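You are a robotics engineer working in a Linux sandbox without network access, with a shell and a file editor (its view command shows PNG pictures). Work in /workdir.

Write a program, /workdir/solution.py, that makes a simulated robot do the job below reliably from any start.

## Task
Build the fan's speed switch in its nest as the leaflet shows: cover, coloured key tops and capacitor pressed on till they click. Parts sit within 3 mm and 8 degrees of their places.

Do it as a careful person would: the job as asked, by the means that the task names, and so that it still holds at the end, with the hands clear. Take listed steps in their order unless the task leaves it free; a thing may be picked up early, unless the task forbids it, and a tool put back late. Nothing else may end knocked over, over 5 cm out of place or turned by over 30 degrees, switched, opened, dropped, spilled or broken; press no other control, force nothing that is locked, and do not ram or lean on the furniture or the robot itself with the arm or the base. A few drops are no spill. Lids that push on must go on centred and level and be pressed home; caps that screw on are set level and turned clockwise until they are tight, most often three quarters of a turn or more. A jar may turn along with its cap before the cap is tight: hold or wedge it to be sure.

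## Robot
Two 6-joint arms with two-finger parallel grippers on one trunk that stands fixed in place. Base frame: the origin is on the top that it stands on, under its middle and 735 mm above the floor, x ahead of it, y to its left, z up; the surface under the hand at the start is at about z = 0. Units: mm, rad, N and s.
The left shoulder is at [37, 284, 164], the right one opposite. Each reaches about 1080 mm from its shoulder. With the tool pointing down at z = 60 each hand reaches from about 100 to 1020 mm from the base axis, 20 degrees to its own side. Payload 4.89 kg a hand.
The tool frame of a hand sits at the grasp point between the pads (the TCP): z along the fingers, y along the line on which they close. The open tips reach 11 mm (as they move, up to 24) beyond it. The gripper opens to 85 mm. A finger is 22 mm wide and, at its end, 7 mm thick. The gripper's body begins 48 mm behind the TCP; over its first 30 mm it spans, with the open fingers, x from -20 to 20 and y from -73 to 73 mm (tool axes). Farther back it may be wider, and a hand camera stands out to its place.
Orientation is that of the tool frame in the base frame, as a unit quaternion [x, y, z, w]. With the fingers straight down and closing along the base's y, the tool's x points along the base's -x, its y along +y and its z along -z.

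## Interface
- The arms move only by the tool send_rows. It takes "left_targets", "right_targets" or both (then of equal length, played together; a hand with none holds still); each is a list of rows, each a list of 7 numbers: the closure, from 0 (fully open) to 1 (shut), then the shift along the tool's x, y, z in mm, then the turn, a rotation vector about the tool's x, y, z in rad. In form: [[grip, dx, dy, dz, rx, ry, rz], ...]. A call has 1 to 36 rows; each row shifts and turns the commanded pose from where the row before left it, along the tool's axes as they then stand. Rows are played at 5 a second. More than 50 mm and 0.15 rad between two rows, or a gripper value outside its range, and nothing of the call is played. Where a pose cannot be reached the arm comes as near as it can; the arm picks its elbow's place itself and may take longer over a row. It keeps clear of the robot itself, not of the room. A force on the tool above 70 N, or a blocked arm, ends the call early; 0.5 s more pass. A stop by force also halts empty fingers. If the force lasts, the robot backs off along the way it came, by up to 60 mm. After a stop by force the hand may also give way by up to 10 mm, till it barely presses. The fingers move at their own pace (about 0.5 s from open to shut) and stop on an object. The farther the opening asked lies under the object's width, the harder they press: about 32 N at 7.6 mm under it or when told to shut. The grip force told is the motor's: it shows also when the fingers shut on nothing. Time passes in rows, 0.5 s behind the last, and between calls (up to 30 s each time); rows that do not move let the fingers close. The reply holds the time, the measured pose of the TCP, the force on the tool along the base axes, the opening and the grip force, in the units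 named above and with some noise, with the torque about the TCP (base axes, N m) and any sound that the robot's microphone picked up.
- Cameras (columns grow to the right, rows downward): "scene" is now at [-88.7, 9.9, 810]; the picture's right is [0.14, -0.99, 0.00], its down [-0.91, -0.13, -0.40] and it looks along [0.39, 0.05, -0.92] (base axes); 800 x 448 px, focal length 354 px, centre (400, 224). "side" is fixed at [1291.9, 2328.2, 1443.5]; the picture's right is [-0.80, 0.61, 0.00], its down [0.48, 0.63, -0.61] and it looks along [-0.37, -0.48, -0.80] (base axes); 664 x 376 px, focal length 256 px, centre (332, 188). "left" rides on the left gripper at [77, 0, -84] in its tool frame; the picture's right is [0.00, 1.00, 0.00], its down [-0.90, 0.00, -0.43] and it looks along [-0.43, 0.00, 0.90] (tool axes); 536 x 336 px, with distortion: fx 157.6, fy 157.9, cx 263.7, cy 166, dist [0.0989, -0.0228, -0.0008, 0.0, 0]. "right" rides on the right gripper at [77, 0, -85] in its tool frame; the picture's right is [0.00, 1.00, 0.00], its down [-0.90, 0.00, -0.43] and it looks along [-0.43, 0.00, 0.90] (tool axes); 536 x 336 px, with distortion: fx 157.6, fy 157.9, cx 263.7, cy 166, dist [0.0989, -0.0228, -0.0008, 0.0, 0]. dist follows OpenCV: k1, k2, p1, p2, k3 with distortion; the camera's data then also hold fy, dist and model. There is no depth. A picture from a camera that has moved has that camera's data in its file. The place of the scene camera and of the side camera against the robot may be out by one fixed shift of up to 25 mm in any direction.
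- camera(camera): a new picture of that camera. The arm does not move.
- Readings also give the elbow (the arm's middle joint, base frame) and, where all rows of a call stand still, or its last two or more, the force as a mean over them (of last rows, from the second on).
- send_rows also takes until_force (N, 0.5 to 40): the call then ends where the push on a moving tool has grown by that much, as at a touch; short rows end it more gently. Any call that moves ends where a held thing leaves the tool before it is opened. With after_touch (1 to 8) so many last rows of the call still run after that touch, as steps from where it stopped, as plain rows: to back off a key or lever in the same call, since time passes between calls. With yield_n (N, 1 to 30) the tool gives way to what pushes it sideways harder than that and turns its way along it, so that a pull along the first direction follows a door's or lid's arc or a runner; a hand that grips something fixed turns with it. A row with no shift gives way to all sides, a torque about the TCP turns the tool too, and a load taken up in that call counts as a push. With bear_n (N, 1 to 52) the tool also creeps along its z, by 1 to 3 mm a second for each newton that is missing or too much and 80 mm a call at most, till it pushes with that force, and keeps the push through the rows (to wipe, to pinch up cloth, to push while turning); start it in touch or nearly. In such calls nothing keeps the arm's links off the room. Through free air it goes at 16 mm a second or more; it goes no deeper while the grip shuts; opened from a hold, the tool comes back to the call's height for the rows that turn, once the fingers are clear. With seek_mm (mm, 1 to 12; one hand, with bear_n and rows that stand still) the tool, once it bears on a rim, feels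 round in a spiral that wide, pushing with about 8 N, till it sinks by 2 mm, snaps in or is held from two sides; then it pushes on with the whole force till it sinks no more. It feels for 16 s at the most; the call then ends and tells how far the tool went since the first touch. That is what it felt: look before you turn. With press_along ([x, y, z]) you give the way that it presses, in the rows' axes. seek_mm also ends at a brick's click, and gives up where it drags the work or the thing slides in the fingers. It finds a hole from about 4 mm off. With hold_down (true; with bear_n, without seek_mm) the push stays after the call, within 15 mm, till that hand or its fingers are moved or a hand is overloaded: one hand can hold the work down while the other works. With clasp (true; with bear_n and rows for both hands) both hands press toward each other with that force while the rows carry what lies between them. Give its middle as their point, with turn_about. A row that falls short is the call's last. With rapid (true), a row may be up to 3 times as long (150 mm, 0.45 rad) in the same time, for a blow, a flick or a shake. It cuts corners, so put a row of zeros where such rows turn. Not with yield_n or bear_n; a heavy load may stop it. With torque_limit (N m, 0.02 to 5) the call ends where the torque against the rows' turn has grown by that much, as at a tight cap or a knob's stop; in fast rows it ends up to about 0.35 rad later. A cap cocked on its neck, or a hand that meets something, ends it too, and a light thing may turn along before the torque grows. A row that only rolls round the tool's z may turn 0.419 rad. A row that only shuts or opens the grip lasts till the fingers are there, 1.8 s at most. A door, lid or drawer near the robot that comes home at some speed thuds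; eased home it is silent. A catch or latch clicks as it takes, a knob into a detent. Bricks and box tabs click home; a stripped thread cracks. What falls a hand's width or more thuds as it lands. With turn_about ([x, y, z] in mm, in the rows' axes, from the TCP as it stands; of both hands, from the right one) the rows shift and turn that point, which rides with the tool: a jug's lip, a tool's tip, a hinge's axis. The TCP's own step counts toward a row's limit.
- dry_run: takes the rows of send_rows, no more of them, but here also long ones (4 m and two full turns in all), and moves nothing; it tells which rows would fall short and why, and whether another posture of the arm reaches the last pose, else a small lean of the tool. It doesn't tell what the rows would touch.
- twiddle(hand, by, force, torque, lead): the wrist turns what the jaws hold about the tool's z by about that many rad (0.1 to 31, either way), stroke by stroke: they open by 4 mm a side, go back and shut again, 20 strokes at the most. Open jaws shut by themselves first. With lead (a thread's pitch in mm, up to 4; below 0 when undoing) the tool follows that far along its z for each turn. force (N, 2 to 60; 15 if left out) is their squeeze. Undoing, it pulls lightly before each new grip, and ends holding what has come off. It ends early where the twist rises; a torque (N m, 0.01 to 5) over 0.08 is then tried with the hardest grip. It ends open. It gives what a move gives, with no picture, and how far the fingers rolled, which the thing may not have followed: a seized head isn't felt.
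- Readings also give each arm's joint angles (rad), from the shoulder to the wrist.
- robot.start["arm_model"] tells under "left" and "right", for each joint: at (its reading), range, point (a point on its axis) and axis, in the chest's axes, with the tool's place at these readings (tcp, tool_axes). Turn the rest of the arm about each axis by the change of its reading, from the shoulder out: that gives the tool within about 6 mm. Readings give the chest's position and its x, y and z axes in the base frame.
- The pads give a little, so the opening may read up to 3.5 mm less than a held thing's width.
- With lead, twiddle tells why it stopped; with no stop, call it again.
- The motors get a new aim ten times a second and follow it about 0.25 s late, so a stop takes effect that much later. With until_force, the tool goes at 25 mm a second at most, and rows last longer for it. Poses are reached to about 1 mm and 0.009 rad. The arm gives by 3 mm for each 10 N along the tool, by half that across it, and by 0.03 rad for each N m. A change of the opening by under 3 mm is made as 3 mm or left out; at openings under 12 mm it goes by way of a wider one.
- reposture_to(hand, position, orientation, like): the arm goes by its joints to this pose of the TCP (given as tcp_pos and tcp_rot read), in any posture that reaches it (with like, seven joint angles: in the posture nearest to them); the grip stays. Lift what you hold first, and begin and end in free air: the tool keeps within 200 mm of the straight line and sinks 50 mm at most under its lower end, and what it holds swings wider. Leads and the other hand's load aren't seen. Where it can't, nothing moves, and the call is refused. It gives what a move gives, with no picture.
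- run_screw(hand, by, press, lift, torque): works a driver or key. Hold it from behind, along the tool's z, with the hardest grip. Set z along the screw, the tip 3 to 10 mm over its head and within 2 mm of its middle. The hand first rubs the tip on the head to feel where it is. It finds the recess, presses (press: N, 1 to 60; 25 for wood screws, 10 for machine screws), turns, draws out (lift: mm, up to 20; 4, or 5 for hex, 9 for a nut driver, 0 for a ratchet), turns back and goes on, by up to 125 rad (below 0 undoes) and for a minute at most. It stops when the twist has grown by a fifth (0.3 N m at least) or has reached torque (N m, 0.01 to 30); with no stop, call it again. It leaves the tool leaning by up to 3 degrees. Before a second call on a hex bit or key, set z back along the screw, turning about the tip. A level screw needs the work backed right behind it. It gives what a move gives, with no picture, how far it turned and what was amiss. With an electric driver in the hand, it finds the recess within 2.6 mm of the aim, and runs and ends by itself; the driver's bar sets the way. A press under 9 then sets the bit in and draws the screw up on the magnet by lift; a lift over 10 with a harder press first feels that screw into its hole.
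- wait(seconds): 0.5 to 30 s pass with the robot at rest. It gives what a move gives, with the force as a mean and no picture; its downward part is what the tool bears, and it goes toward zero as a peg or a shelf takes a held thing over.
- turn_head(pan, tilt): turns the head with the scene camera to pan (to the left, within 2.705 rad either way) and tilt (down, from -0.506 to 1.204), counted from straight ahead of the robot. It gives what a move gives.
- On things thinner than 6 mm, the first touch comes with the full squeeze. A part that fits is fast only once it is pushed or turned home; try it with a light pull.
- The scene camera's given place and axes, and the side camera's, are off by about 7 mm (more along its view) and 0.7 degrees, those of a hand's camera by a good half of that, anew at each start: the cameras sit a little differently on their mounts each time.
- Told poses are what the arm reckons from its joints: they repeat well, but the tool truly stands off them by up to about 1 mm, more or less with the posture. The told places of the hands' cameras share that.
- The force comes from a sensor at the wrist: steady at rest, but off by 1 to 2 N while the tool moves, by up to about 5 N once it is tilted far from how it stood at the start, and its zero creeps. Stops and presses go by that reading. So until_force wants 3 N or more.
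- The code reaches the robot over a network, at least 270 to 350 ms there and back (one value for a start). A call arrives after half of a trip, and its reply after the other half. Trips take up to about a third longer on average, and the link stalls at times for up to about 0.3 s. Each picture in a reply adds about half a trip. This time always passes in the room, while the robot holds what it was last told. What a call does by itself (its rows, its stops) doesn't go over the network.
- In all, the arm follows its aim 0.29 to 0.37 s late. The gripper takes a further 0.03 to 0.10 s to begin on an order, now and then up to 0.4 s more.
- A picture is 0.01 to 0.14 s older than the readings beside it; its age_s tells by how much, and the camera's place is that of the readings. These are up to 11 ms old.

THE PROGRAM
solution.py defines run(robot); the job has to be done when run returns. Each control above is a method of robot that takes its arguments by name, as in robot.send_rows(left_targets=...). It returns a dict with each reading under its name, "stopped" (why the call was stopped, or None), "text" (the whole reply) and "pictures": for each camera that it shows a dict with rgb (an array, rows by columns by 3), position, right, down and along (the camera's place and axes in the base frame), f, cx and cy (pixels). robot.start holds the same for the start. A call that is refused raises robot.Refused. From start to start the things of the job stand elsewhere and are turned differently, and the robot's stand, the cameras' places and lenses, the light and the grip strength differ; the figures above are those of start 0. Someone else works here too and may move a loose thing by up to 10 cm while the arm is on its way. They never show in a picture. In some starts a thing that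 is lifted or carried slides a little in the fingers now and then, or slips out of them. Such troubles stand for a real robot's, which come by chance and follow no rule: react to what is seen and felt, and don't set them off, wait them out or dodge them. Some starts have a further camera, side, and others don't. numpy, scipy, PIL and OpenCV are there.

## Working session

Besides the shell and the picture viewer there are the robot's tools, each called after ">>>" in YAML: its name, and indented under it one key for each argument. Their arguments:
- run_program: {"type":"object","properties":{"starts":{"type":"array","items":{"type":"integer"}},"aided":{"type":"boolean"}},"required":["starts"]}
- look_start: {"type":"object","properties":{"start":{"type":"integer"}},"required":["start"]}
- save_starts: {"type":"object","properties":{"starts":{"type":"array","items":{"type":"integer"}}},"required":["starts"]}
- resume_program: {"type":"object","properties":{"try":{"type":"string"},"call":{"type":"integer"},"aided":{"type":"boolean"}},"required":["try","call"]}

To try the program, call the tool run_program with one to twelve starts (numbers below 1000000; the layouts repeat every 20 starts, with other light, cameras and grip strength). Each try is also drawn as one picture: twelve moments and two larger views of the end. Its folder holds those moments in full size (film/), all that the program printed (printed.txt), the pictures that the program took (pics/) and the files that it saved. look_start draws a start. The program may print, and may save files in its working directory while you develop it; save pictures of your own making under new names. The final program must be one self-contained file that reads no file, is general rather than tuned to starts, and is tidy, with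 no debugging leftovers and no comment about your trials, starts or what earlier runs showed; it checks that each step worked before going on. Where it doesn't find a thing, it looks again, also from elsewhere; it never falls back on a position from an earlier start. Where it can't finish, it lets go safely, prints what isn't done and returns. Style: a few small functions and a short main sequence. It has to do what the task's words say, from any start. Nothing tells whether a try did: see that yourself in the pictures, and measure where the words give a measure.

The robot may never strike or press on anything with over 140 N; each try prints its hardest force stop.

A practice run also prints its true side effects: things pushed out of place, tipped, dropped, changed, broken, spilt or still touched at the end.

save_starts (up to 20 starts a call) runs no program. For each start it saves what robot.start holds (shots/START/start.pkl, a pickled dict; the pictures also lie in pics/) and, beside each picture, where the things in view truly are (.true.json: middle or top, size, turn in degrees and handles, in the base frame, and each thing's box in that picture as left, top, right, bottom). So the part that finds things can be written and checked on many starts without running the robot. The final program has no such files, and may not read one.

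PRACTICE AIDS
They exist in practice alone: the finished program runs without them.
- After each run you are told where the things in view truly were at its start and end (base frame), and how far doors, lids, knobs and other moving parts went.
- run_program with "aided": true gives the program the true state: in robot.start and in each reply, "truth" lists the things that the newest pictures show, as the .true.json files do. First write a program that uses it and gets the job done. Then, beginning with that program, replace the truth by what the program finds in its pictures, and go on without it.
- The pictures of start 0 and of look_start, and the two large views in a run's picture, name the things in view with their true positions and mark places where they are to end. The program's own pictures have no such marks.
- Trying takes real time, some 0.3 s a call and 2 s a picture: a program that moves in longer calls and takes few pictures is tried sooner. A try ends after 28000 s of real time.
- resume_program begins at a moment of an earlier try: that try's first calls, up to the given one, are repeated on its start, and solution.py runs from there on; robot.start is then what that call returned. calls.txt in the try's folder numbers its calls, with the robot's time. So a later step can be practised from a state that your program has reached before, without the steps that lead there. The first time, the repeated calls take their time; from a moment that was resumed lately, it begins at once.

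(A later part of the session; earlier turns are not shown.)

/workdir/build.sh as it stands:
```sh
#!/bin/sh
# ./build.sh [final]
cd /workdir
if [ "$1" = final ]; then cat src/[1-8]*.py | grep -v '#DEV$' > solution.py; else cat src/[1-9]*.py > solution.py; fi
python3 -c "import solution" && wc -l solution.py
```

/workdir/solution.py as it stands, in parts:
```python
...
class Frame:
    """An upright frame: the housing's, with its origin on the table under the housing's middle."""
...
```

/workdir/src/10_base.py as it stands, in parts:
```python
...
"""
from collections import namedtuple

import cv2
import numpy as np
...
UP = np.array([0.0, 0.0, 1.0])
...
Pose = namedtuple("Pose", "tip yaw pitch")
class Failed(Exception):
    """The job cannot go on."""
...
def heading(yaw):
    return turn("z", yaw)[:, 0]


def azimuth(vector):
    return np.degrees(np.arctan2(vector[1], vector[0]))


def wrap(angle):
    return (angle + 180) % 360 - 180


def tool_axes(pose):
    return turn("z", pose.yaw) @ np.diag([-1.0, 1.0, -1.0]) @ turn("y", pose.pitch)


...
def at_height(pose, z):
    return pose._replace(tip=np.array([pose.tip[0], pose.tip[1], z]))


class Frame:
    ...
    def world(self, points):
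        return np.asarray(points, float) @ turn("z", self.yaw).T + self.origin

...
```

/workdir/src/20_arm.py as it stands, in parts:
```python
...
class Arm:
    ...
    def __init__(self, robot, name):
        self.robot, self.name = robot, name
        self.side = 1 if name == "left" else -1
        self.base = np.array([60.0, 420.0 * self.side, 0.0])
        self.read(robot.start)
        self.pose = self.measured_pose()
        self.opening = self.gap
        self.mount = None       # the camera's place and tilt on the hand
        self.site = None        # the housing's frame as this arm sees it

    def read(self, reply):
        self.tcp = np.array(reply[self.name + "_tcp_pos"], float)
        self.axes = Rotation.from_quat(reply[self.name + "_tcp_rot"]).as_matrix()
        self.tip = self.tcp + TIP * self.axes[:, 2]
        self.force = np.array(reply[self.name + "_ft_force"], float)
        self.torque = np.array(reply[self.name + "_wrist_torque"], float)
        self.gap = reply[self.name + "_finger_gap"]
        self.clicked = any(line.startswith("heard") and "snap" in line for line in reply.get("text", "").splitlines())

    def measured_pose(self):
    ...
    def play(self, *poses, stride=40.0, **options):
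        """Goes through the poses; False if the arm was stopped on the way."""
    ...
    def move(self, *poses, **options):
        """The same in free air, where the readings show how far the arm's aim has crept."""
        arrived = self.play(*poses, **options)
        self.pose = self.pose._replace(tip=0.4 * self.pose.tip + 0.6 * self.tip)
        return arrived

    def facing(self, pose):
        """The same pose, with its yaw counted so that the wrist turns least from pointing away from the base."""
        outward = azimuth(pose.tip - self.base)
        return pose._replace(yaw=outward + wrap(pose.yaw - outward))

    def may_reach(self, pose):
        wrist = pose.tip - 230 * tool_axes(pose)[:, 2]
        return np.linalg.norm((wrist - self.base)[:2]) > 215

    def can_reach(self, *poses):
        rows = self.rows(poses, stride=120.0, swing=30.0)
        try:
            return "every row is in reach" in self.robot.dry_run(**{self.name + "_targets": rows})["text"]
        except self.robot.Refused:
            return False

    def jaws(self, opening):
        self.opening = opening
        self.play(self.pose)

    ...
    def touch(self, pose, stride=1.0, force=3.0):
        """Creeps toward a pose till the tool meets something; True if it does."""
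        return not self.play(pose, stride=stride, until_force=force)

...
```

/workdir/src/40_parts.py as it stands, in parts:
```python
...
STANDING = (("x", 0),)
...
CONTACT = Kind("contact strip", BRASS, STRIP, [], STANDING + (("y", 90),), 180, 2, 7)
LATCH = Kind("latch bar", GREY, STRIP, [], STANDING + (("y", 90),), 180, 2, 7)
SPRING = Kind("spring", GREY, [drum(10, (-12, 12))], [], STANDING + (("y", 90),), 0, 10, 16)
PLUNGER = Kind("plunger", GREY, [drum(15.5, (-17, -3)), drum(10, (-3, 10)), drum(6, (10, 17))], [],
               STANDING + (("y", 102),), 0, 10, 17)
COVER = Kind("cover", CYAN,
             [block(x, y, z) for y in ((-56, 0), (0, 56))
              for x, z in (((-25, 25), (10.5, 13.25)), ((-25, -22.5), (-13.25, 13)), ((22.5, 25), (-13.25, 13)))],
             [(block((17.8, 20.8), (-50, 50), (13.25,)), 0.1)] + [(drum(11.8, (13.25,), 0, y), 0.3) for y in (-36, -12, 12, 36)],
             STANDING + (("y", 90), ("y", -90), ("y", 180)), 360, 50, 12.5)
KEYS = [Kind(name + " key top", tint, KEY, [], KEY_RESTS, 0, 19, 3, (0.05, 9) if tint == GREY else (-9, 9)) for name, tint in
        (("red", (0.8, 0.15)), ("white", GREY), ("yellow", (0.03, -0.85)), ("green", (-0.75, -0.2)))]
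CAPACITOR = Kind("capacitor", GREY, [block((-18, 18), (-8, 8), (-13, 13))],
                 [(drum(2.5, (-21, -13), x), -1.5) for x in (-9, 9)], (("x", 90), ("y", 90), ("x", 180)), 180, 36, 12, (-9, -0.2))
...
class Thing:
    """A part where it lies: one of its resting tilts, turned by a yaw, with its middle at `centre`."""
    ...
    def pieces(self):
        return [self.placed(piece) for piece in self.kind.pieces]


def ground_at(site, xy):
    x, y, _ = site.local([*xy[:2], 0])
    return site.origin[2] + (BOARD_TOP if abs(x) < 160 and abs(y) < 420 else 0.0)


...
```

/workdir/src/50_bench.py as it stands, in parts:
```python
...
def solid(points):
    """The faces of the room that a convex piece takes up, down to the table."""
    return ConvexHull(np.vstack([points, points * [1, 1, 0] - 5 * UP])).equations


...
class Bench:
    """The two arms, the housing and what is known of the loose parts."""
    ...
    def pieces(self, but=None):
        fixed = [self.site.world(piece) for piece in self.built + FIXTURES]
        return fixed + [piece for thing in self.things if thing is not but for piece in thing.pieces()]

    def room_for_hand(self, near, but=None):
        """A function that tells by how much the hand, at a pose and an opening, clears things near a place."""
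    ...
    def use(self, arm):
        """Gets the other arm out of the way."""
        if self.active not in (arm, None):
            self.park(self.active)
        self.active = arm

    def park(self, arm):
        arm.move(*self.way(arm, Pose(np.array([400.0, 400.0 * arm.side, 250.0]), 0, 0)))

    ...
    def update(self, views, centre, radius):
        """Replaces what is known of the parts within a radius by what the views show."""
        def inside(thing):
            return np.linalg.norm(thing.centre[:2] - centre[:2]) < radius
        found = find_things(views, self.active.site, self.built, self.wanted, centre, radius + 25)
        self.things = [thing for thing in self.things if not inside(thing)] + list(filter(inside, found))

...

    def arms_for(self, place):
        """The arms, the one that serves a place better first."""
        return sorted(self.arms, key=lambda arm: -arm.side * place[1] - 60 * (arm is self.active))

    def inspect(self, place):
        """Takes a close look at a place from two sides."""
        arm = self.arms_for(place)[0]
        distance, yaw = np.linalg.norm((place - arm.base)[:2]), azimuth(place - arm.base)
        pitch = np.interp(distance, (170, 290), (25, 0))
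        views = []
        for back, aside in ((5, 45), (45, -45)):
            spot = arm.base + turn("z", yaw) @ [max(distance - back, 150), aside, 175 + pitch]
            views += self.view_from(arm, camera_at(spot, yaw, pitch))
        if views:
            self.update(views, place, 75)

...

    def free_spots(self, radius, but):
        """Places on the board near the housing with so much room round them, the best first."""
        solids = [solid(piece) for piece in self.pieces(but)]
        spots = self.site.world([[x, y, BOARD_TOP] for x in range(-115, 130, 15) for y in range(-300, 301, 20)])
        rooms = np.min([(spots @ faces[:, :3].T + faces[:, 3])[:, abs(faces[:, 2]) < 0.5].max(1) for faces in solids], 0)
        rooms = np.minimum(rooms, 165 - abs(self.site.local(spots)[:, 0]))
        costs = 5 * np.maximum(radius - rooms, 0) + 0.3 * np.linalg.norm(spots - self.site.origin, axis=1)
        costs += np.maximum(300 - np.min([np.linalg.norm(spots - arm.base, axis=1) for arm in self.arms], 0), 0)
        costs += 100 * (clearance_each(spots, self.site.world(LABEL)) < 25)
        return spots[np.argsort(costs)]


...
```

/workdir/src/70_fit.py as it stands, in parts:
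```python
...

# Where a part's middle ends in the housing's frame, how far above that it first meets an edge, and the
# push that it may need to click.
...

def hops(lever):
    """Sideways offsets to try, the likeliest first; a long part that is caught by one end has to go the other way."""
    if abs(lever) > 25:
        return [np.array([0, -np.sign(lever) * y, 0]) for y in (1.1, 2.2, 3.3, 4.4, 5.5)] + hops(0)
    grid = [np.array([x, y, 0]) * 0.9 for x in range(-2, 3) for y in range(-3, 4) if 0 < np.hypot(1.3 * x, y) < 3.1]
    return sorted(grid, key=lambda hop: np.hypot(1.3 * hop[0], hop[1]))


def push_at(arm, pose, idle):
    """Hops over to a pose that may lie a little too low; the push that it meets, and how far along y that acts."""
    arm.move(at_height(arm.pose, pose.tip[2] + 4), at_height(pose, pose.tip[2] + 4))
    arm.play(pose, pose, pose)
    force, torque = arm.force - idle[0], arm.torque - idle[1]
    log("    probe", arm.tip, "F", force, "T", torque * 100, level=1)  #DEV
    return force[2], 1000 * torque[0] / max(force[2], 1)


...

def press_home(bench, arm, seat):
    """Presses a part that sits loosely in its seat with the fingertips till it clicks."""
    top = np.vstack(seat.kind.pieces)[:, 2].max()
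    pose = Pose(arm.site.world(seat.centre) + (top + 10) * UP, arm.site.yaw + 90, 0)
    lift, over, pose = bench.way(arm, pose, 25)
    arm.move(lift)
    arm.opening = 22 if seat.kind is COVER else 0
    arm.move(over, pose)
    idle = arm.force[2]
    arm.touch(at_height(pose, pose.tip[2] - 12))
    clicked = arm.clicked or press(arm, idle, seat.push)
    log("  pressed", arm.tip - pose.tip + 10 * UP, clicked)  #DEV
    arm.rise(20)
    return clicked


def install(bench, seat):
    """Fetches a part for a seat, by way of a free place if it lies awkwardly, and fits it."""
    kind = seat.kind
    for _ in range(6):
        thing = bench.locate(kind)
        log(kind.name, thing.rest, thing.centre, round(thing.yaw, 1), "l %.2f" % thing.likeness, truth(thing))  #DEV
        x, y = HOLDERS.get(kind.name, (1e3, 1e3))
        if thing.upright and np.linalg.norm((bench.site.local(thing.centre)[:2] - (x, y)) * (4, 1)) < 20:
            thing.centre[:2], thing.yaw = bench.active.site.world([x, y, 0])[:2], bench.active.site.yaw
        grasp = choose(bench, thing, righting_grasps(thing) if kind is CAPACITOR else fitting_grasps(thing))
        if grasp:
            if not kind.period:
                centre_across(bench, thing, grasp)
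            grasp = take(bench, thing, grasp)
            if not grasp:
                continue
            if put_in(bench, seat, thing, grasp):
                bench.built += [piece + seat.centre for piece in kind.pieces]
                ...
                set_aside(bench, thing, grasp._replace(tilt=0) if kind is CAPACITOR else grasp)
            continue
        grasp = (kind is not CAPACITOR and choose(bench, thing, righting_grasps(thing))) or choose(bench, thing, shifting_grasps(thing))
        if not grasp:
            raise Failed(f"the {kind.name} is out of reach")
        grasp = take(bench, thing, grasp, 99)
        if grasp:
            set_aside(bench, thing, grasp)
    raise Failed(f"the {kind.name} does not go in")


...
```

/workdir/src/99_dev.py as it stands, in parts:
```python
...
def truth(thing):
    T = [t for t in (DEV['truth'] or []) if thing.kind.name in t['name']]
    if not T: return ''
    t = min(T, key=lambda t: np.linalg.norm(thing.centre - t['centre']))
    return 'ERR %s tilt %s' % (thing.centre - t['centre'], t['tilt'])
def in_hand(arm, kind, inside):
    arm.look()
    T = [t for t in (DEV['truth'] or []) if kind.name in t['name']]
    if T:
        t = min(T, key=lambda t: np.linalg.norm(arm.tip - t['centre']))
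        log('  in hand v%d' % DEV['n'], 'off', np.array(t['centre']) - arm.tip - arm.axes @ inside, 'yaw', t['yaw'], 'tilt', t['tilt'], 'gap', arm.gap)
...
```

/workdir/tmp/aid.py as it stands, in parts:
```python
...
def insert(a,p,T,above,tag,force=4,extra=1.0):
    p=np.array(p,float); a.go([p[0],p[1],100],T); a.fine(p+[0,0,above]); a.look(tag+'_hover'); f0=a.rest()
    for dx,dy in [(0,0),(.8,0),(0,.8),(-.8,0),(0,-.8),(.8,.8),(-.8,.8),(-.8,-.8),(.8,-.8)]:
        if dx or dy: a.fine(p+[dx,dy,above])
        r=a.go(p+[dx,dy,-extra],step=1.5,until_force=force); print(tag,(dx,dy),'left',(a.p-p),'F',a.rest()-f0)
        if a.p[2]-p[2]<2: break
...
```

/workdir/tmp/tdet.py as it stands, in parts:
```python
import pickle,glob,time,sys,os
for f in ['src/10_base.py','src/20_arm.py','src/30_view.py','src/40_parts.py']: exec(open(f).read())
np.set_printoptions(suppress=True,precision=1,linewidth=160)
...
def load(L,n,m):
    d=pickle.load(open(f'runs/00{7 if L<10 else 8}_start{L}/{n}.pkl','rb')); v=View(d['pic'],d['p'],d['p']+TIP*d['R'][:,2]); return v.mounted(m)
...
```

```bash
cd /workdir
cat > src/60_grasp.py <<'E'
# ---------------------------------------------------------------- picking up and putting down

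# A way to hold a thing; `tilt` is the change of pitch that then stands it upright.
Grasp = namedtuple("Grasp", "arm pose opening tilt")


def span(thing, yaw):
    """The thing's width between jaws that close across a yaw."""
    return np.ptp(thing.outline() @ heading(yaw + 90))


def corner_at(point, yaw, pitch):
    """The pose whose pads have their lowest corner at a point."""
    pose = Pose(point, yaw, pitch)
    return pose._replace(tip=point + 11 * tool_axes(pose)[:, 0])


def fitting_grasps(thing):
    """The holds in which a part can go to its seat, each as its cost, pose and tilt."""
    kind = thing.kind
    if kind is CAPACITOR:
        yield from righting_grasps(thing)
    elif thing.upright:
        tip = np.array([*thing.centre[:2], thing.ground + kind.hold])
        for yaw in (thing.yaw + 90, thing.yaw - 90) if kind.period else range(-180, 180, 15):
            yield (yaw < thing.yaw if kind.period else abs(abs(yaw) - 90)), Pose(tip, yaw, 0), 0


def righting_grasps(thing):
    """Aslant on a lying part, with its foot sticking out ahead of the pads."""
    up = thing.axes[:, 2]
    if abs(up[2]) < 0.5:
        for way in (1, -1) if thing.kind is SPRING else (1,):
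            yaw = azimuth(way * up)
            foot = (np.vstack(thing.pieces()) @ heading(yaw)).min()
            tilt = min(thing.rest[1], 97)
            for pitch in (tilt - 30, tilt - 38):
                back = foot + 3 + 22 * np.cos(np.radians(pitch)) - thing.centre @ heading(yaw)
                corner = np.array([*thing.centre[:2], thing.ground + 1.5]) + back * heading(yaw)
                yield -pitch, corner_at(corner, yaw, pitch), -tilt


def shifting_grasps(thing):
    """Any hold that will do to carry a part elsewhere."""
    middle = thing.centre[2] - thing.ground
    for yaw in thing.yaw + np.arange(0, 360, 15):
        awkward = span(thing, yaw) + 20 * abs(thing.axes[:, 2] @ heading(yaw + 90))
        for pitch in (0, 15, 30, 45, 60):
            slope = np.tan(np.radians(pitch))
            for lift, along in ((1.5, 0), (1.5, -5), (1.5, 5), (middle - 4, 0), (middle - 2, -5), (middle - 4, 5)):
                rise = min(middle + 3 * (lift > 1.5), lift + 8) - lift
                back = (min(rise / max(slope, 1e-3), 22 * np.cos(np.radians(pitch))) - rise * slope) / 2 + along
                corner = np.array([*thing.centre[:2], thing.ground + max(lift, 1.5)]) + back * heading(yaw)
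                yield awkward + pitch / 5 + abs(along) + lift / 3, corner_at(corner, yaw, pitch), 0


def choose(bench, arm, thing, options):
    """The cheapest of the grasps that leaves the hand room and is in the arm's reach, if any."""
    room = bench.room_for_hand(thing.centre, thing)
    options = [(arm.facing(pose), tilt) for _, pose, tilt in sorted(options, key=lambda option: option[0]) if arm.may_reach(pose)]
    for spare, margin in ((14, 6), (8, 2.5)):
        grasps = (Grasp(arm, pose, span(thing, pose.yaw) + spare, tilt) for pose, tilt in options)
        for grasp in islice((grasp for grasp in grasps if grasp.opening < 80 and room(grasp.pose, grasp.opening) > margin), 10):
            bench.use(arm)
            if arm.can_reach(*bench.way(arm, grasp.pose)):
                return grasp
    return None


def reach_down(bench, grasp):
    """Brings the open jaws round a part; False if they meet something."""
    arm = grasp.arm
    lift, over, pose = bench.way(arm, grasp.pose)
    if lift.tip[2] > arm.pose.tip[2] + 15:
        arm.move(lift)
    arm.opening = grasp.opening
    return arm.move(over, at_height(pose, pose.tip[2] + 36)) and not arm.touch(pose, stride=6, force=6)


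def let_go(arm, spare):
    """Opens the jaws a little and draws them straight up."""
    arm.jaws(arm.gap + spare)
    arm.rise(24)


def take(bench, thing, grasp, slack):
    """Grips a part and tells how it is held; None, with the jaws clear again, if it is not as wide as it should be."""
    arm = grasp.arm
    if reach_down(bench, grasp):
        arm.jaws(0)
        log("  gripped", arm.name, grasp.pose.tip, "yaw %.0f pitch %.0f" % grasp.pose[1:], "gap", arm.gap, "open %.0f" % grasp.opening, "F", arm.force)  #DEV
        if arm.gap > 1 and abs(arm.gap - thing.kind.width) < slack:
            bench.things.remove(thing)
            return grasp._replace(pose=grasp.pose._replace(tip=arm.tip))
    log("  not taken", arm.tip - grasp.pose.tip, arm.gap)  #DEV
    arm.jaws(max(grasp.opening, arm.gap + 5))
    arm.rise(32)
    return None


def centre_across(bench, thing, grasp):
    """Squeezes a round part a quarter turn from the grasp, which settles where it stands along the pads."""
    arm, room = grasp.arm, bench.room_for_hand(thing.centre, thing)
    for yaw in sorted((grasp.pose.yaw - 90, grasp.pose.yaw + 90), key=lambda yaw: abs(yaw - arm.pose.yaw)):
        cross = grasp._replace(pose=grasp.pose._replace(yaw=yaw))
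        if room(cross.pose, cross.opening) > 2.5 and arm.can_reach(*bench.way(arm, cross.pose)):
            if reach_down(bench, cross):
                arm.jaws(0)
                across = heading(yaw + 90)
                thing.centre += across * ((arm.tip - thing.centre) @ across)
                arm.jaws(cross.opening)
            return


def placings(bench, thing, grasp):
    """The poses at which the held part can be put down on the board, each with the part as it would then rest."""
    arm, pitch = grasp.arm, grasp.pose.pitch + grasp.tilt
    held = (thing.outline() - grasp.pose.tip) @ tool_axes(grasp.pose)
    middle = (thing.centre - grasp.pose.tip) @ tool_axes(grasp.pose)
    spots = bench.free_spots(np.linalg.norm(held - middle, axis=1).max() + 45)
    for spot in islice((spot for spot in spots if bench.arm_for(spot) is arm), 0, 60, 2):
        room = bench.room_for_hand(spot)
        for yaw in azimuth(spot - arm.base) + np.array([0, 30, -30, 60, -60, 90, -90, 120, -120, 150, -150]):
            axes = tool_axes(Pose(spot, yaw, pitch))
            pose = Pose(spot - (axes @ middle) * [1, 1, 0] - (held @ axes[2]).min() * UP, yaw, pitch)
            if arm.may_reach(pose) and room(pose, grasp.opening) > 5:
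                rest = STANDING[0] if grasp.tilt else thing.rest
                yield pose, Thing(thing.kind, rest, thing.yaw + yaw - grasp.pose.yaw, spot, spot[2])


def set_aside(bench, thing, grasp):
    """Puts the held part down on the board, stood up if the grasp allows, and if it can where it is easy to take."""
    arm = grasp.arm
    for choosy in (True, False):
        for pose, placed in placings(bench, thing, grasp):
            onward = fitting_grasps(placed) if placed.upright else righting_grasps(placed)
            way = bench.way(arm, at_height(pose, pose.tip[2] + 12), pose.tip[2] - placed.ground)
            if (not choosy or choose(bench, arm, placed, onward)) and arm.can_reach(*way, pose):
                arm.move(*way)
                arm.touch(at_height(pose, pose.tip[2] - 2), stride=1.5)
                log("  set aside", choosy, pose.tip, "yaw %.0f pitch %.0f" % pose[1:], "at", arm.tip - pose.tip, "gap", arm.gap)  #DEV
                let_go(arm, 10)
                bench.things.append(placed)
                return
    raise Failed(f"there is no room to put the {thing.kind.name} down")


def make_handy(bench, thing):
    """Stands a part up, or moves it to where it can be stood up or taken."""
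    near = bench.arm_for(thing.centre)
    far, = (arm for arm in bench.arms if arm is not near)
    righting = [] if thing.kind is CAPACITOR else list(righting_grasps(thing))
    for arm, options in ((near, righting), (near, shifting_grasps(thing)), (far, shifting_grasps(thing))):
        grasp = choose(bench, arm, thing, options)
        if grasp:
            grasp = take(bench, thing, grasp, np.inf)
            return grasp and set_aside(bench, thing, grasp)
    raise Failed(f"the {thing.kind.name} is out of reach")


E
python3 - <<'E'
p='src/10_base.py'; s=open(p).read()
s=s.replace("from collections import namedtuple\n","from collections import namedtuple\nfrom itertools import islice\n")
open(p,'w').write(s)
p='src/20_arm.py'; s=open(p).read()
s=s.replace('''        self.clicked = any(line.startswith("heard") and "snap" in line for line in reply.get("text", "").splitlines())
''','''        self.clicked |= any(line.startswith("heard") and "snap" in line for line in reply.get("text", "").splitlines())
''').replace('''        self.read(robot.start)
''','''        self.clicked = False
        self.read(robot.start)
''')
s=s.replace('''            return "every row is in reach" in self.robot.dry_run(**{self.name + "_targets": rows})["text"]
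''','''            text = self.robot.dry_run(**{self.name + "_targets": rows})["text"]
            if "every row is in reach" not in text: log("    no reach", self.name, poses[-1].tip, "%.0f %.0f" % poses[-1][1:], [l for l in text.split("\\n") if not l.startswith(("t:", "left_", "right_", "chest", "head")) and "joints allow" not in l], level=2)  #DEV
            return "every row is in reach" in text
''')
open(p,'w').write(s)
p='src/40_parts.py'; s=open(p).read()
s=s.replace('''        return [self.placed(piece) for piece in self.kind.pieces]
''','''        return [self.placed(piece) for piece in self.kind.pieces]

    def outline(self):
        return self.placed(np.vstack(self.kind.pieces + [mark for mark, _ in self.kind.marks]))
''')
open(p,'w').write(s)
p='src/50_bench.py'; s=open(p).read()
s=s.replace('''    def arms_for(self, place):
        """The arms, the one that serves a place better first."""
        return sorted(self.arms, key=lambda arm: -arm.side * place[1] - 60 * (arm is self.active))
''','''    def arm_for(self, place):
        """The arm on a place's side; near the middle, the one that is at work."""
        return max(self.arms, key=lambda arm: arm.side * place[1] + 120 * (arm is self.active))
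''').replace("self.arms_for(place)[0]","self.arm_for(place)")
s=s.replace("def free_spots(self, radius, but):","def free_spots(self, radius):").replace("solids = [solid(piece) for piece in self.pieces(but)]","solids = [solid(piece) for piece in self.pieces()]")
open(p,'w').write(s)

p='src/70_fit.py'; s=open(p).read()
a=s.index('# Where a part'); b=s.index('def hops(')
s=s[:a]+'''# Where a part's middle ends in the housing's frame, how far above that it first meets an edge, how far
# below an edge to aim when trying whether it is the way in, and the push that it may need to click.
Seat = namedtuple("Seat", "kind centre rise probe push")
PEGS = (36, 12, -12, -36)
STEPS = ([Seat(CONTACT, (-14.3, 0, 24), 29, 1.3, 0), Seat(LATCH, (14.3, 0, 24), 29, 1.3, 0)]
         + [Seat(SPRING, (0, y, 29), 13, 1.3, 0) for y in PEGS]
         + [Seat(PLUNGER, (0, y, 48), 10, 1.3, 0) for y in PEGS]
         + [Seat(COVER, (0, 0, 35.25), 24, 1.3, 40)]
         + [Seat(key, (0, y, 64.5), 7, 1.3, 16) for key, y in zip(KEYS, PEGS)]
         + [Seat(CAPACITOR, (0, -82, 40), 8, 6, 40)])


'''+s[b:]
a=s.index('def push_at('); b=s.index('def press_home(')
s=s[:a]+'''def blocked(arm, edge, depth, idle):
    """Hops over to a place at an edge's height and tries to go deeper; where along y it is caught, or None if it is not."""
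    arm.move(at_height(arm.pose, edge.tip[2] + 2.7), at_height(edge, edge.tip[2] + 2.7))
    arm.play(*[at_height(edge, edge.tip[2] - depth)] * 3, stride=4.5)
    push, twist = arm.force[2] - idle[0][2], arm.torque[0] - idle[1][0]
    log("    probe", arm.tip, "F", arm.force - idle[0], "T", (arm.torque - idle[1]) * 100, level=1)  #DEV
    return None if push < 1.5 or arm.tip[2] < edge.tip[2] - 1.5 else 1000 * twist / push


def feel_in(arm, goal, depth):
    """Lowers the held part to its goal, hopping round each edge that it meets; False if it finds no way."""
    idle, aim = (arm.force, arm.torque), goal
    for _ in range(6):
        arm.touch(at_height(aim, goal.tip[2] - 1))
        log("    down", aim.tip[:2] - goal.tip[:2], "left", arm.tip - goal.tip, "F", arm.force - idle[0], level=1)  #DEV
        if arm.tip[2] - goal.tip[2] < 3.5 or arm.gap < 1:
            return arm.gap > 1
        aim = edge = at_height(aim, arm.tip[2])
        lever = blocked(arm, edge, depth, idle)
        if lever is not None:
            tries = (edge._replace(tip=edge.tip + hop) for hop in hops(lever))
            aim = next((place for place in tries if blocked(arm, place, depth, idle) is None), None)
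            if aim is None:
                return False
    return False


def press(arm, idle, push):
    """Pushes down, a little more at a time, till something clicks or the push is reached."""
    for _ in range(int(push / 3) + 5):
        if arm.clicked or arm.force[2] - idle > push:
            break
        arm.play(at_height(arm.pose, arm.pose.tip[2] - 1.5))
        log("    press", arm.tip, arm.force - [0, 0, idle], arm.clicked, level=1)  #DEV
    arm.play(at_height(arm.pose, arm.tip[2] - 0.5))


def put_in(bench, seat, thing, grasp):
    """Carries the held part to its seat and fits it there; False if it is still in the hand or lost."""
    arm, kind, site = grasp.arm, seat.kind, grasp.arm.site
    quarter = np.sign(wrap(grasp.pose.yaw - thing.yaw)) if kind is COVER else 1 if grasp.tilt else np.sign(arm.pose.yaw + 1e-6)
    goal = Pose(site.world(seat.centre), site.yaw + 90 * quarter, grasp.pose.pitch + grasp.tilt)
    inside = (thing.centre - grasp.pose.tip) @ tool_axes(grasp.pose) * [1, 0, 1]
    hang = -((thing.outline() - grasp.pose.tip) @ tool_axes(grasp.pose) @ tool_axes(goal)[2]).min()
    goal = goal._replace(tip=goal.tip - tool_axes(goal) @ inside)
    arm.move(*bench.way(arm, at_height(goal, goal.tip[2] + seat.rise + 12), hang))
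    in_hand(arm, kind, inside)  #DEV
    arm.move(at_height(goal, goal.tip[2] + seat.rise + 3), stride=4, until_force=4)
    arm.clicked, idle = False, arm.force[2]
    if not feel_in(arm, goal, seat.probe):
        return False
    if seat.push:
        press(arm, idle, seat.push / 2 + 2)
    log("  seated", arm.tip - goal.tip, "click", arm.clicked)  #DEV
    let_go(arm, 6)
    if seat.push and not arm.clicked:
        press_home(bench, arm, seat)
    return arm.clicked or not seat.push


'''+s[b:]
s=s.replace('''    clicked = arm.clicked or press(arm, idle, seat.push)
    log("  pressed", arm.tip - pose.tip + 10 * UP, clicked)  #DEV
    arm.rise(20)
    return clicked
''','''    press(arm, idle, seat.push)
    log("  pressed", arm.tip - pose.tip + 10 * UP, arm.clicked)  #DEV
    arm.rise(20)
''')
a=s.index('        grasp = choose(bench, thing, righting'); b=s.index('    raise Failed(f"the {kind.name} does not go in")')
s=s[:a]+'''        grasp = choose(bench, bench.active, thing, fitting_grasps(thing))
        if not grasp:
            make_handy(bench, thing)
            continue
        if not kind.period:
            centre_across(bench, thing, grasp)
        grasp = take(bench, thing, grasp, 2.5)
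        if grasp and put_in(bench, seat, thing, grasp):
            bench.built += [piece + seat.centre for piece in kind.pieces]
            bench.wanted.remove(kind)
            return
        if grasp and 1 < grasp.arm.gap < kind.width + 2.5:
            set_aside(bench, thing, grasp._replace(tilt=0))
'''+s[b:]
open(p,'w').write(s)
E
./build.sh; python3 -c "
import pickle
T=pickle.load(open('tmp/truth.pkl','rb'))
print(T[2][0])
for k in sorted(T):
    print(k, [(t['name'].split()[-1][:3],*map(int,t['centre']),int(t['yaw']),t['tilt']) for t in T[k] if t['tilt']>10 and 'capac' not in t['name']], sum('spring' in t['name'] for t in T[k]), sum('plunger' in t['name'] for t in T[k]))
"; cat tmp/tdet.py
```

```text
1061 solution.py
{'name': 'latch bar', 'centre': [380.0, 190.0, 19.0], 'size': [105.0, 2.0, 14.0], 'yaw': -90.0, 'tilt': 0, 'foot_top_z': [12.0, 26.0]}
0 [] 4 4
1 [] 4 4
2 [('spr', 134, 332, 5, -27, 90), ('spr', 130, 299, 5, 39, 90)] 4 4
3 [] 4 4
4 [('plu', 164, -347, 7, -94, 102)] 4 4
5 [] 4 4
6 [] 4 4
7 [] 4 4
8 [] 4 4
9 [] 4 4
10 [('plu', 170, -178, 7, 57, 102)] 4 4
11 [] 4 4
12 [] 4 4
13 [] 4 4
14 [] 4 4
15 [('plu', 174, -297, 7, 124, 102)] 4 4
16 [] 4 4
17 [] 4 4
18 [] 4 4
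19 [] 4 4
import pickle,glob,time,sys,os
for f in ['src/10_base.py','src/20_arm.py','src/30_view.py','src/40_parts.py']: exec(open(f).read())
np.set_printoptions(suppress=True,precision=1,linewidth=160)
T=pickle.load(open('tmp/truth.pkl','rb'))
def cal(L):
    f=f'tmp/mount{L}.pkl'
    if not os.path.exists(f):
        D=pickle.load(open(f'runs/013_start{L}/cal.pkl','rb')); out={}
        for n in D:
            vs=[View(*x) for x in D[n]]; m=vs[0].told_mount(); [v.mounted(m) for v in vs]
            out[n]=calibrate(vs[:9],spot_housing(vs[0],[340,0])[1],m); out[n]=(out[n][0],out[n][1].origin,out[n][1].yaw)
        pickle.dump(out,open(f,'wb'))
    return pickle.load(open(f,'rb'))
def load(L,n,m):
    d=pickle.load(open(f'runs/00{7 if L<10 else 8}_start{L}/{n}.pkl','rb')); v=View(d['pic'],d['p'],d['p']+TIP*d['R'][:,2]); return v.mounted(m)
for L in map(int,sys.argv[1:]):
    C=cal(L); site=Frame(*C['left'][1:]); vs=[load(L,n+str(i),C[n][0]) for n in C for i in range(4)]
    REJ=[]; t=time.time(); things=find_things(vs,site,KINDS,np.array([300,0.]),900); print('L',L,'%.0fs'%(time.time()-t))
    tr=[x for x in T[L] if not any(k in x['name'] for k in('board','housing','leaflet'))]
    for th in things:
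        x=min(tr,key=lambda x:np.linalg.norm(th.centre[:2]-x['centre'][:2])) if tr else None; e=th.centre-x['centre'] if x else np.ones(3)*99
        sec=sorted(th.fits,key=lambda r:-r.likeness*(r is not th))[0]
        ok=x and th.kind.name in x['name'] and np.linalg.norm(e[:2])<8 and (th.upright==(x['tilt']<20))
        if ok: tr.remove(x)
        if not ok or th.likeness-sec.likeness<.015 or th.likeness<.85: print('  ','ok ' if ok else 'BAD',th.kind.name[:9],th.rest[1],e if ok else th.centre,'yaw %.1f/%s'%(wrap(th.yaw),x and x['yaw']) if th.kind.period or not th.upright else '','n',th.n,'l %.3f d %.2f L %.2f'%(th.likeness,th.depth,th.light),'|',sec.kind.name[:7],sec.rest[1],'%.3f'%sec.likeness)
    print('   missed',[(x['name'],x['centre'],x['tilt']) for x in tr])
    print('   rej',len(REJ),[(t.kind.name[:5],*t.centre[:2].astype(int).tolist(),round(float(t.likeness),2)) for t in REJ if t.likeness>.62][:4])

    ims=[]
    for kind in (CONTACT,LATCH,CAPACITOR):
        th=[t for t in things+REJ if t.kind is kind][:1]
        for v in [v for v in vs if th and v.shows(th[0].centre)][:2]:
            st=Stains(v,[]); c=(v.pixel(th[0].centre)-[50,25]).astype(int); sh,co,sz=sketch(v,th[0])
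            a=np.dstack([np.clip(128+110*cut(st.of(kind.tint,kind is CAPACITOR),c,(100,50)),0,255)]*3); b=np.dstack([np.clip(128+110*cut(sh,c-co,(100,50)),0,255)]*3)
            ims.append(np.vstack([cut(v.picture['rgb'],c,(100,50))[...,::-1],a,b]))
    ims+=[ims[0]*0]*(6-len(ims)); cv2.imwrite(f'tmp/d{L}.png',np.hstack(ims).astype(np.uint8))
```

```bash
cd /workdir; python3 - <<'E'
import pickle
T=pickle.load(open('tmp/truth.pkl','rb'))
D={k:[(t['name'],*t['centre'][:2],t['yaw'],t['tilt']) for t in v if 'leaflet' not in t['name'] and 'housing' not in t['name']] for k,v in T.items()}
open('tmp/reach_test.py','w').write('LAY=%r\n'%D+'''
def mk(name,x,y,yaw,tilt,site):
    kind=next(k for k in KINDS if k.name in name)
    rest=kind.rests[0] if tilt<20 or kind is CAPACITOR else kind.rests[1]
    return Thing(kind,rest,yaw+90,np.array([x,y]),ground_at(site,[x,y]))
def run(robot):
    robot=Spy(robot); DEV['cap']=5000
    bench=Bench(robot)
    for arm in bench.arms: bench.park(arm)
    bench.use=lambda arm: None
    order=[k.name for k in KINDS]
    for L,items in LAY.items():
        b=next(i for i in items if 'board' in i[0]); bench.site=site=Frame([b[1],b[2],0],0)
        things=[mk(*i,site) for i in items if 'board' not in i[0]]
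        for th0 in things:
            near=bench.arm_for(th0.centre); far,=[a for a in bench.arms if a is not near]
            d=np.linalg.norm((th0.centre-near.base)[:2])
            if d>(175 if th0.kind in (SPRING,) or th0.kind is PLUNGER else 0) and th0.upright or th0.kind is CAPACITOR: continue
            for dy in ((0,) if th0.upright else (0,90,180,270)):
                th=Thing(th0.kind,th0.rest,th0.yaw+dy,th0.centre,th0.ground)
                bench.things=[t for t in things if t is not th0 and order.index(t.kind.name)>=order.index(th.kind.name)]+[th]
                c0=DEV['calls']; t0=time.process_time(); g=None
                for tag,arm,opt in (('F',near,fitting_grasps),('R',near,righting_grasps),('S',near,shifting_grasps),('X',far,shifting_grasps)):
                    g=choose(bench,arm,th,opt(th))
                    if g: break
                log('L%d'%L,th.kind.name[:4],th.rest[1],th.centre,'d %.0f az %.0f'%(d,azimuth(th.centre-near.base)),tag if g else 'NONE',g and 'yaw %.0f pitch %.0f open %.0f z %.1f'%(g.pose.yaw,g.pose.pitch,g.opening,g.pose.tip[2]),'dry',DEV['calls']-c0,'%.1fs'%(time.process_time()-t0))
''')
E
cat > tmp/fake.py <<'E'
import sys; sys.path.insert(0,'/workdir')
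import numpy as np
class Fake:
    class Refused(Exception): pass
    start={'left_tcp_pos':[400,400,274],'right_tcp_pos':[400,-400,274],'text':''}
    for n in ('left','right'): start.update({n+'_tcp_rot':[0,1,0,0],n+'_ft_force':[0,0,0],n+'_wrist_torque':[0,0,0],n+'_finger_gap':85})
    def send_rows(s,**k): return dict(s.start,stopped=None)
    def dry_run(s,**k): return {'text':'every row is in reach'}
import solution
solution.run(Fake())
E
./build.sh; cat tmp/reach_test.py >> solution.py; python3 tmp/fake.py | cut -c8-140
```

```text
1061 solution.py
[''] gap 85 tip [400.  400.  249.6]
[''] gap 85 tip [ 400.  -400.   249.6]
 0 [ 198. -384.   29.] d 143 az 15 S yaw -18 pitch 30 open 29 z 19.0 dry 1 0.1s
 0 [182. 370.  24.] d 132 az -22 S yaw 18 pitch 30 open 24 z 19.0 dry 1 0.1s
 0 [183. 353.  12.] d 140 az -29 S yaw -6 pitch 30 open 24 z 7.0 dry 1 0.1s
 0 [ 161. -322.   29.] d 141 az 44 S yaw -8 pitch 30 open 29 z 19.0 dry 1 0.1s
 90 [134. 332.   5.] d 115 az -50 NONE None dry 0 1.9s
 90 [134. 332.   5.] d 115 az -50 X yaw 153 pitch 45 open 18 z 9.3 dry 1 1.2s
 90 [134. 332.   5.] d 115 az -50 NONE None dry 0 2.0s
 90 [134. 332.   5.] d 115 az -50 X yaw 153 pitch 45 open 18 z 9.3 dry 1 1.3s
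 90 [130. 299.   5.] d 140 az -60 S yaw -141 pitch 60 open 38 z 11.0 dry 1 0.3s
 90 [130. 299.   5.] d 140 az -60 R yaw -141 pitch 60 open 24 z 11.0 dry 1 0.0s
 90 [130. 299.   5.] d 140 az -60 S yaw -141 pitch 60 open 38 z 11.0 dry 1 0.3s
 90 [130. 299.   5.] d 140 az -60 R yaw -141 pitch 60 open 24 z 11.0 dry 1 0.0s
 0 [ 223. -357.   29.] d 175 az 21 S yaw 22 pitch 15 open 29 z 16.3 dry 1 0.1s
 0 [173. 355.  24.] d 130 az -30 S yaw -66 pitch 30 open 24 z 19.0 dry 1 0.1s
 102 [ 164. -347.    7.] d 127 az 35 R yaw -4 pitch 59 open 30 z 10.9 dry 1 0.0s
 102 [ 164. -347.    7.] d 127 az 35 R yaw 86 pitch 59 open 30 z 10.9 dry 1 0.0s
 102 [ 164. -347.    7.] d 127 az 35 S yaw -4 pitch 30 open 30 z 7.0 dry 1 0.1s
 102 [ 164. -347.    7.] d 127 az 35 S yaw 86 pitch 45 open 30 z 9.3 dry 1 0.1s
 0 [196. 349.  24.] d 153 az -28 S yaw -57 pitch 30 open 24 z 19.0 dry 1 0.1s
 0 [ 136. -297.   17.] d 145 az 58 S yaw 0 pitch 30 open 29 z 7.0 dry 1 0.1s
 0 [ 171. -376.   29.] d 119 az 22 S yaw -8 pitch 30 open 29 z 19.0 dry 1 0.1s
 0 [ 227. -419.   29.] d 167 az 0 S yaw 40 pitch 15 open 29 z 16.3 dry 1 0.1s
 0 [ 187. -338.   17.] d 151 az 33 S yaw 0 pitch 30 open 30 z 7.0 dry 1 0.1s
n 102 [ 170. -178.    7.] d 266 az 66 S yaw 207 pitch 0 open 49 z 1.5 dry 1 0.5s
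n 102 [ 170. -178.    7.] d 266 az 66 S yaw 237 pitch 0 open 30 z 1.5 dry 1 0.1s
n 102 [ 170. -178.    7.] d 266 az 66 S yaw 207 pitch 0 open 49 z 1.5 dry 1 0.6s
n 102 [ 170. -178.    7.] d 266 az 66 R yaw 57 pitch 59 open 24 z 10.9 dry 1 0.0s
i 0 [209. 367.  24.] d 158 az -20 S yaw -25 pitch 15 open 24 z 16.3 dry 1 0.1s
i 0 [175. 291.  12.] d 173 az -48 S yaw -12 pitch 15 open 24 z 4.3 dry 1 0.1s
n 0 [ 201. -382.   29.] d 146 az 15 S yaw 46 pitch 30 open 29 z 19.0 dry 1 0.1s
i 0 [193. 368.  12.] d 143 az -21 S yaw -3 pitch 30 open 24 z 7.0 dry 1 0.1s
i 0 [185. 363.  12.] d 137 az -25 S yaw 1 pitch 30 open 24 z 7.0 dry 1 0.1s
n 0 [ 207. -329.   29.] d 173 az 32 S yaw 11 pitch 15 open 29 z 16.3 dry 1 0.1s
n 102 [ 174. -297.    7.] d 168 az 47 S yaw 34 pitch 45 open 30 z 9.3 dry 1 0.1s
n 102 [ 174. -297.    7.] d 168 az 47 S yaw 124 pitch 30 open 29 z 8.5 dry 1 0.1s
n 102 [ 174. -297.    7.] d 168 az 47 R yaw 34 pitch 59 open 24 z 10.9 dry 1 0.0s
n 102 [ 174. -297.    7.] d 168 az 47 R yaw 124 pitch 59 open 24 z 10.9 dry 1 0.0s
i 0 [220. 399.  24.] d 161 az -7 S yaw -4 pitch 15 open 24 z 16.3 dry 1 0.1s
i 0 [155. 282.  24.] d 168 az -55 S yaw -87 pitch 15 open 24 z 16.3 dry 1 0.1s
```

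>>> run_program:
  starts: [2]
  aided: true

```text
start 2: the program ran to its end; ended at 94 s after 229 calls; force stops 0; side effects: none; picture: runs/019_start2/film.png
truly, at the start (base frame, mm): latch bar middle [380.0, 190.0, 19.0], turned -90.0 degrees; contact strip middle [325.0, 190.0, 19.0], turned -90.0 degrees; key plunger middle [204.0, -249.0, 29.0], turned 4.0 degrees; key plunger middle [249.0, -243.0, 29.0], turned -168.0 degrees; key plunger middle [129.0, -165.0, 17.0], turned 94.0 degrees; key plunger middle [161.0, -322.0, 29.0], turned -38.0 degrees; red key top middle [451.0, -22.0, 19.0], turned -164.0 degrees; white key top middle [373.0, -100.0, 19.0], turned -52.0 degrees; yellow key top middle [294.0, -268.0, 19.0], turned 113.0 degrees; green key top middle [306.0, -390.0, 19.0], turned 63.0 degrees; switch cover middle [346.0, -255.0, 25.0], turned -91.0 degrees; run capacitor middle [408.0, 320.0, 20.0], turned -127.0 degrees; speed switch leaflet middle [582.0, 0.0, 133.0], turned -90.0 degrees; speed switch board middle [310.0, 0.0, 11.0], turned -90.0 degrees; switch housing middle [310.0, -20.0, 29.0], turned -90.0 degrees
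truly, at the end (base frame, mm): latch bar middle [380.0, 190.0, 19.0], turned -90.0 degrees; contact strip middle [325.0, 190.0, 19.0], turned -90.0 degrees; key plunger middle [204.0, -249.0, 29.0], turned 4.0 degrees; key plunger middle [249.0, -243.0, 29.0], turned -168.0 degrees; key plunger middle [129.0, -165.0, 17.0], turned 94.0 degrees; red key top middle [451.0, -22.0, 19.0], turned -164.0 degrees; white key top middle [373.0, -100.0, 19.0], turned -52.0 degrees; yellow key top middle [294.0, -268.0, 19.0], turned 113.0 degrees; green key top middle [306.0, -390.0, 19.0], turned 63.0 degrees; switch cover middle [346.0, -255.0, 25.0], turned -91.0 degrees; run capacitor middle [408.0, 320.0, 20.0], turned -127.0 degrees
```

```bash
cd /workdir; f=$(ls -d runs/*_start2 | tail -1)/log.txt; grep -v "no reach" $f | grep -v "dry 1 " | cut -c1-150; echo; grep -c "dry 1 " $f; grep "no reach" $f | sed 's/.*\] *no reach//' | cut -c1-330 | awk 'NR%6==1' | head -14
```

```text
[4 5s] L0 plun 0 [ 198. -384.   29.] d 143 az 15 S yaw 27 pitch 30 open 29 z 19.0 dry 2 0.1s
[7 5s] L0 spri 0 [182. 370.  24.] d 132 az -22 S yaw -42 pitch 30 open 24 z 19.0 dry 3 0.1s
[13 5s] L1 spri 0 [183. 353.  12.] d 140 az -29 S yaw -21 pitch 30 open 24 z 13.5 dry 6 0.1s
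[15 5s] L2 plun 0 [ 161. -322.   29.] d 141 az 44 S yaw 67 pitch 30 open 29 z 19.0 dry 2 0.1s
[15 5s] L2 spri 90 [134. 332.   5.] d 115 az -50 NONE None dry 0 2.5s
[22 5s] L2 spri 90 [134. 332.   5.] d 115 az -50 NONE None dry 7 2.5s
[22 5s] L2 spri 90 [134. 332.   5.] d 115 az -50 NONE None dry 0 2.3s
[29 5s] L2 spri 90 [134. 332.   5.] d 115 az -50 NONE None dry 7 2.3s
[32 5s] L2 spri 90 [130. 299.   5.] d 140 az -60 S yaw -51 pitch 45 open 18 z 10.8 dry 3 0.3s
[64 5s] L2 spri 90 [130. 299.   5.] d 140 az -60 NONE None dry 32 1.8s
[67 5s] L2 spri 90 [130. 299.   5.] d 140 az -60 S yaw -51 pitch 45 open 18 z 10.8 dry 3 0.3s
[99 5s] L2 spri 90 [130. 299.   5.] d 140 az -60 NONE None dry 32 2.0s
[102 5s] L3 spri 0 [173. 355.  24.] d 130 az -30 S yaw -51 pitch 30 open 24 z 19.0 dry 2 0.1s
[145 5s] L4 plun 102 [ 164. -347.    7.] d 127 az 35 NONE None dry 42 0.4s
[148 5s] L4 plun 102 [ 164. -347.    7.] d 127 az 35 S yaw -4 pitch 45 open 30 z 9.3 dry 3 0.1s
[188 5s] L4 plun 102 [ 164. -347.    7.] d 127 az 35 NONE None dry 40 0.5s
[194 5s] L6 plun 0 [ 136. -297.   17.] d 145 az 58 S yaw 60 pitch 30 open 29 z 18.5 dry 5 0.2s
[201 5s] L6 plun 0 [ 171. -376.   29.] d 119 az 22 S yaw 22 pitch 45 open 29 z 21.3 dry 7 0.2s
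[203 5s] L7 plun 0 [ 227. -419.   29.] d 167 az 0 S yaw -5 pitch 15 open 29 z 16.3 dry 2 0.1s
[205 5s] L9 plun 0 [ 187. -338.   17.] d 151 az 33 S yaw 0 pitch 45 open 30 z 9.3 dry 2 0.2s
[208 5s] L10 plun 102 [ 170. -178.    7.] d 266 az 66 S yaw 57 pitch 0 open 30 z 1.5 dry 2 0.1s
[215 5s] L11 spri 0 [175. 291.  12.] d 173 az -48 S yaw -57 pitch 15 open 24 z 10.8 dry 4 0.1s
[219 5s] L14 spri 0 [185. 363.  12.] d 137 az -25 S yaw -14 pitch 30 open 24 z 13.5 dry 2 0.1s
[221 5s] L15 plun 0 [ 207. -329.   29.] d 173 az 32 S yaw 41 pitch 15 open 29 z 16.3 dry 2 0.1s
[224 5s] L15 plun 102 [ 174. -297.    7.] d 168 az 47 S yaw 124 pitch 45 open 30 z 10.7 dry 2 0.1s
[229 5s] L19 spri 0 [155. 282.  24.] d 168 az -55 S yaw -72 pitch 15 open 24 z 16.3 dry 2 0.1s

13
 right [ 193.3 -382.5   19. ] -18 30 ["right hand would fall short: row 5 (row 5: the arm would meet the robot's body; short by 47.0 mm and 0.0 rad; no clear posture reaches the last pose from here; it does with the tool turned by [-0.209, 0.07, 0.14] rad about the base axes)"]
 left [177.6 352.1  13.5] 9 30 ["left hand would fall short: row 4, 5 (row 4: the arm would meet the robot's body; short by 9.0 mm and 0.017 rad; no clear posture reaches the last pose from here; it does with the tool turned by [-0.035, 0.262, 0.0] rad about the base axes)"]
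 right [136.2 330.9  11. ] 153 60 ['right hand would fall short: row 6, 7, 8, 9 (row 6: the arm would meet the other arm; short by 15.0 mm and 0.052 rad; no clear posture reaches the last pose from here)']
 right [136.5 330.7  11. ] 153 60 ['right hand would fall short: row 6, 7, 8, 9 (row 6: the arm would meet the other arm; short by 15.0 mm and 0.052 rad; no clear posture reaches the last pose from here)']
 left [132.  300.6  11. ] -141 60 ["left hand would fall short: row 7, 8 (row 7: the arm would meet the robot's body; short by 12.0 mm and 0.087 rad; no clear posture reaches the last pose from here; it does with the tool turned by [0.209, 0.157, 0.454] rad about the base axes)"]
 left [132.  300.6  11. ] -141 60 ["left hand would fall short: row 7, 8 (row 7: the arm would meet the robot's body; short by 12.0 mm and 0.087 rad; no clear posture reaches the last pose from here; it does with the tool turned by [0.209, 0.157, 0.454] rad about the base axes)"]
 left [132.2 300.7   9.3] -141 45 ["left hand would fall short: row 6, 7 (row 6: the arm would meet the robot's body; short by 8.0 mm and 0.052 rad; no clear posture reaches the last pose from here; it does with the tool turned by [0.297, 0.227, 0.367] rad about the base axes)"]
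 right [120.3 291.1   7. ] 39 30 ['right hand would fall short: row 7, 8, 9 (row 7: the arm would meet the other arm; short by 48.0 mm and 0.052 rad; no clear posture reaches the last pose from here)']
 right [126.1 295.9   1.5] 219 0 ['right hand would fall short: row 8, 9, 10 (row 8: the arm would meet the other arm; short by 53.0 mm and 0.262 rad; no clear posture reaches the last pose from here)']
 right [124.6 294.6   5.8] 39 15 ['right hand would fall short: row 7, 8, 9 (row 7: the arm would meet the other arm; short by 49.0 mm and 0.052 rad; no clear posture reaches the last pose from here)']
 left [131.7 300.4  10.2] -141 52 ["left hand would fall short: row 7, 8 (row 7: the arm would meet the robot's body; short by 10.0 mm and 0.07 rad; no clear posture reaches the last pose from here; it does with the tool turned by [0.244, 0.209, 0.419] rad about the base axes)"]
 left [136.  303.9   9.3] -141 45 ["left hand would fall short: row 6, 7 (row 6: the arm would meet the robot's body; short by 20.0 mm and 0.14 rad; no clear posture reaches the last pose from here)"]
 left [132.  300.6  11. ] -141 60 ["left hand would fall short: row 7, 8 (row 7: the arm would meet the robot's body; short by 12.0 mm and 0.087 rad; no clear posture reaches the last pose from here; it does with the tool turned by [0.209, 0.157, 0.454] rad about the base axes)"]
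 right [120.1 291.   10.8] 39 45 ['right hand would fall short: row 7, 8, 9 (row 7: the arm would meet the other arm; short by 48.0 mm and 0.07 rad; no clear posture reaches the last pose from here)']
```

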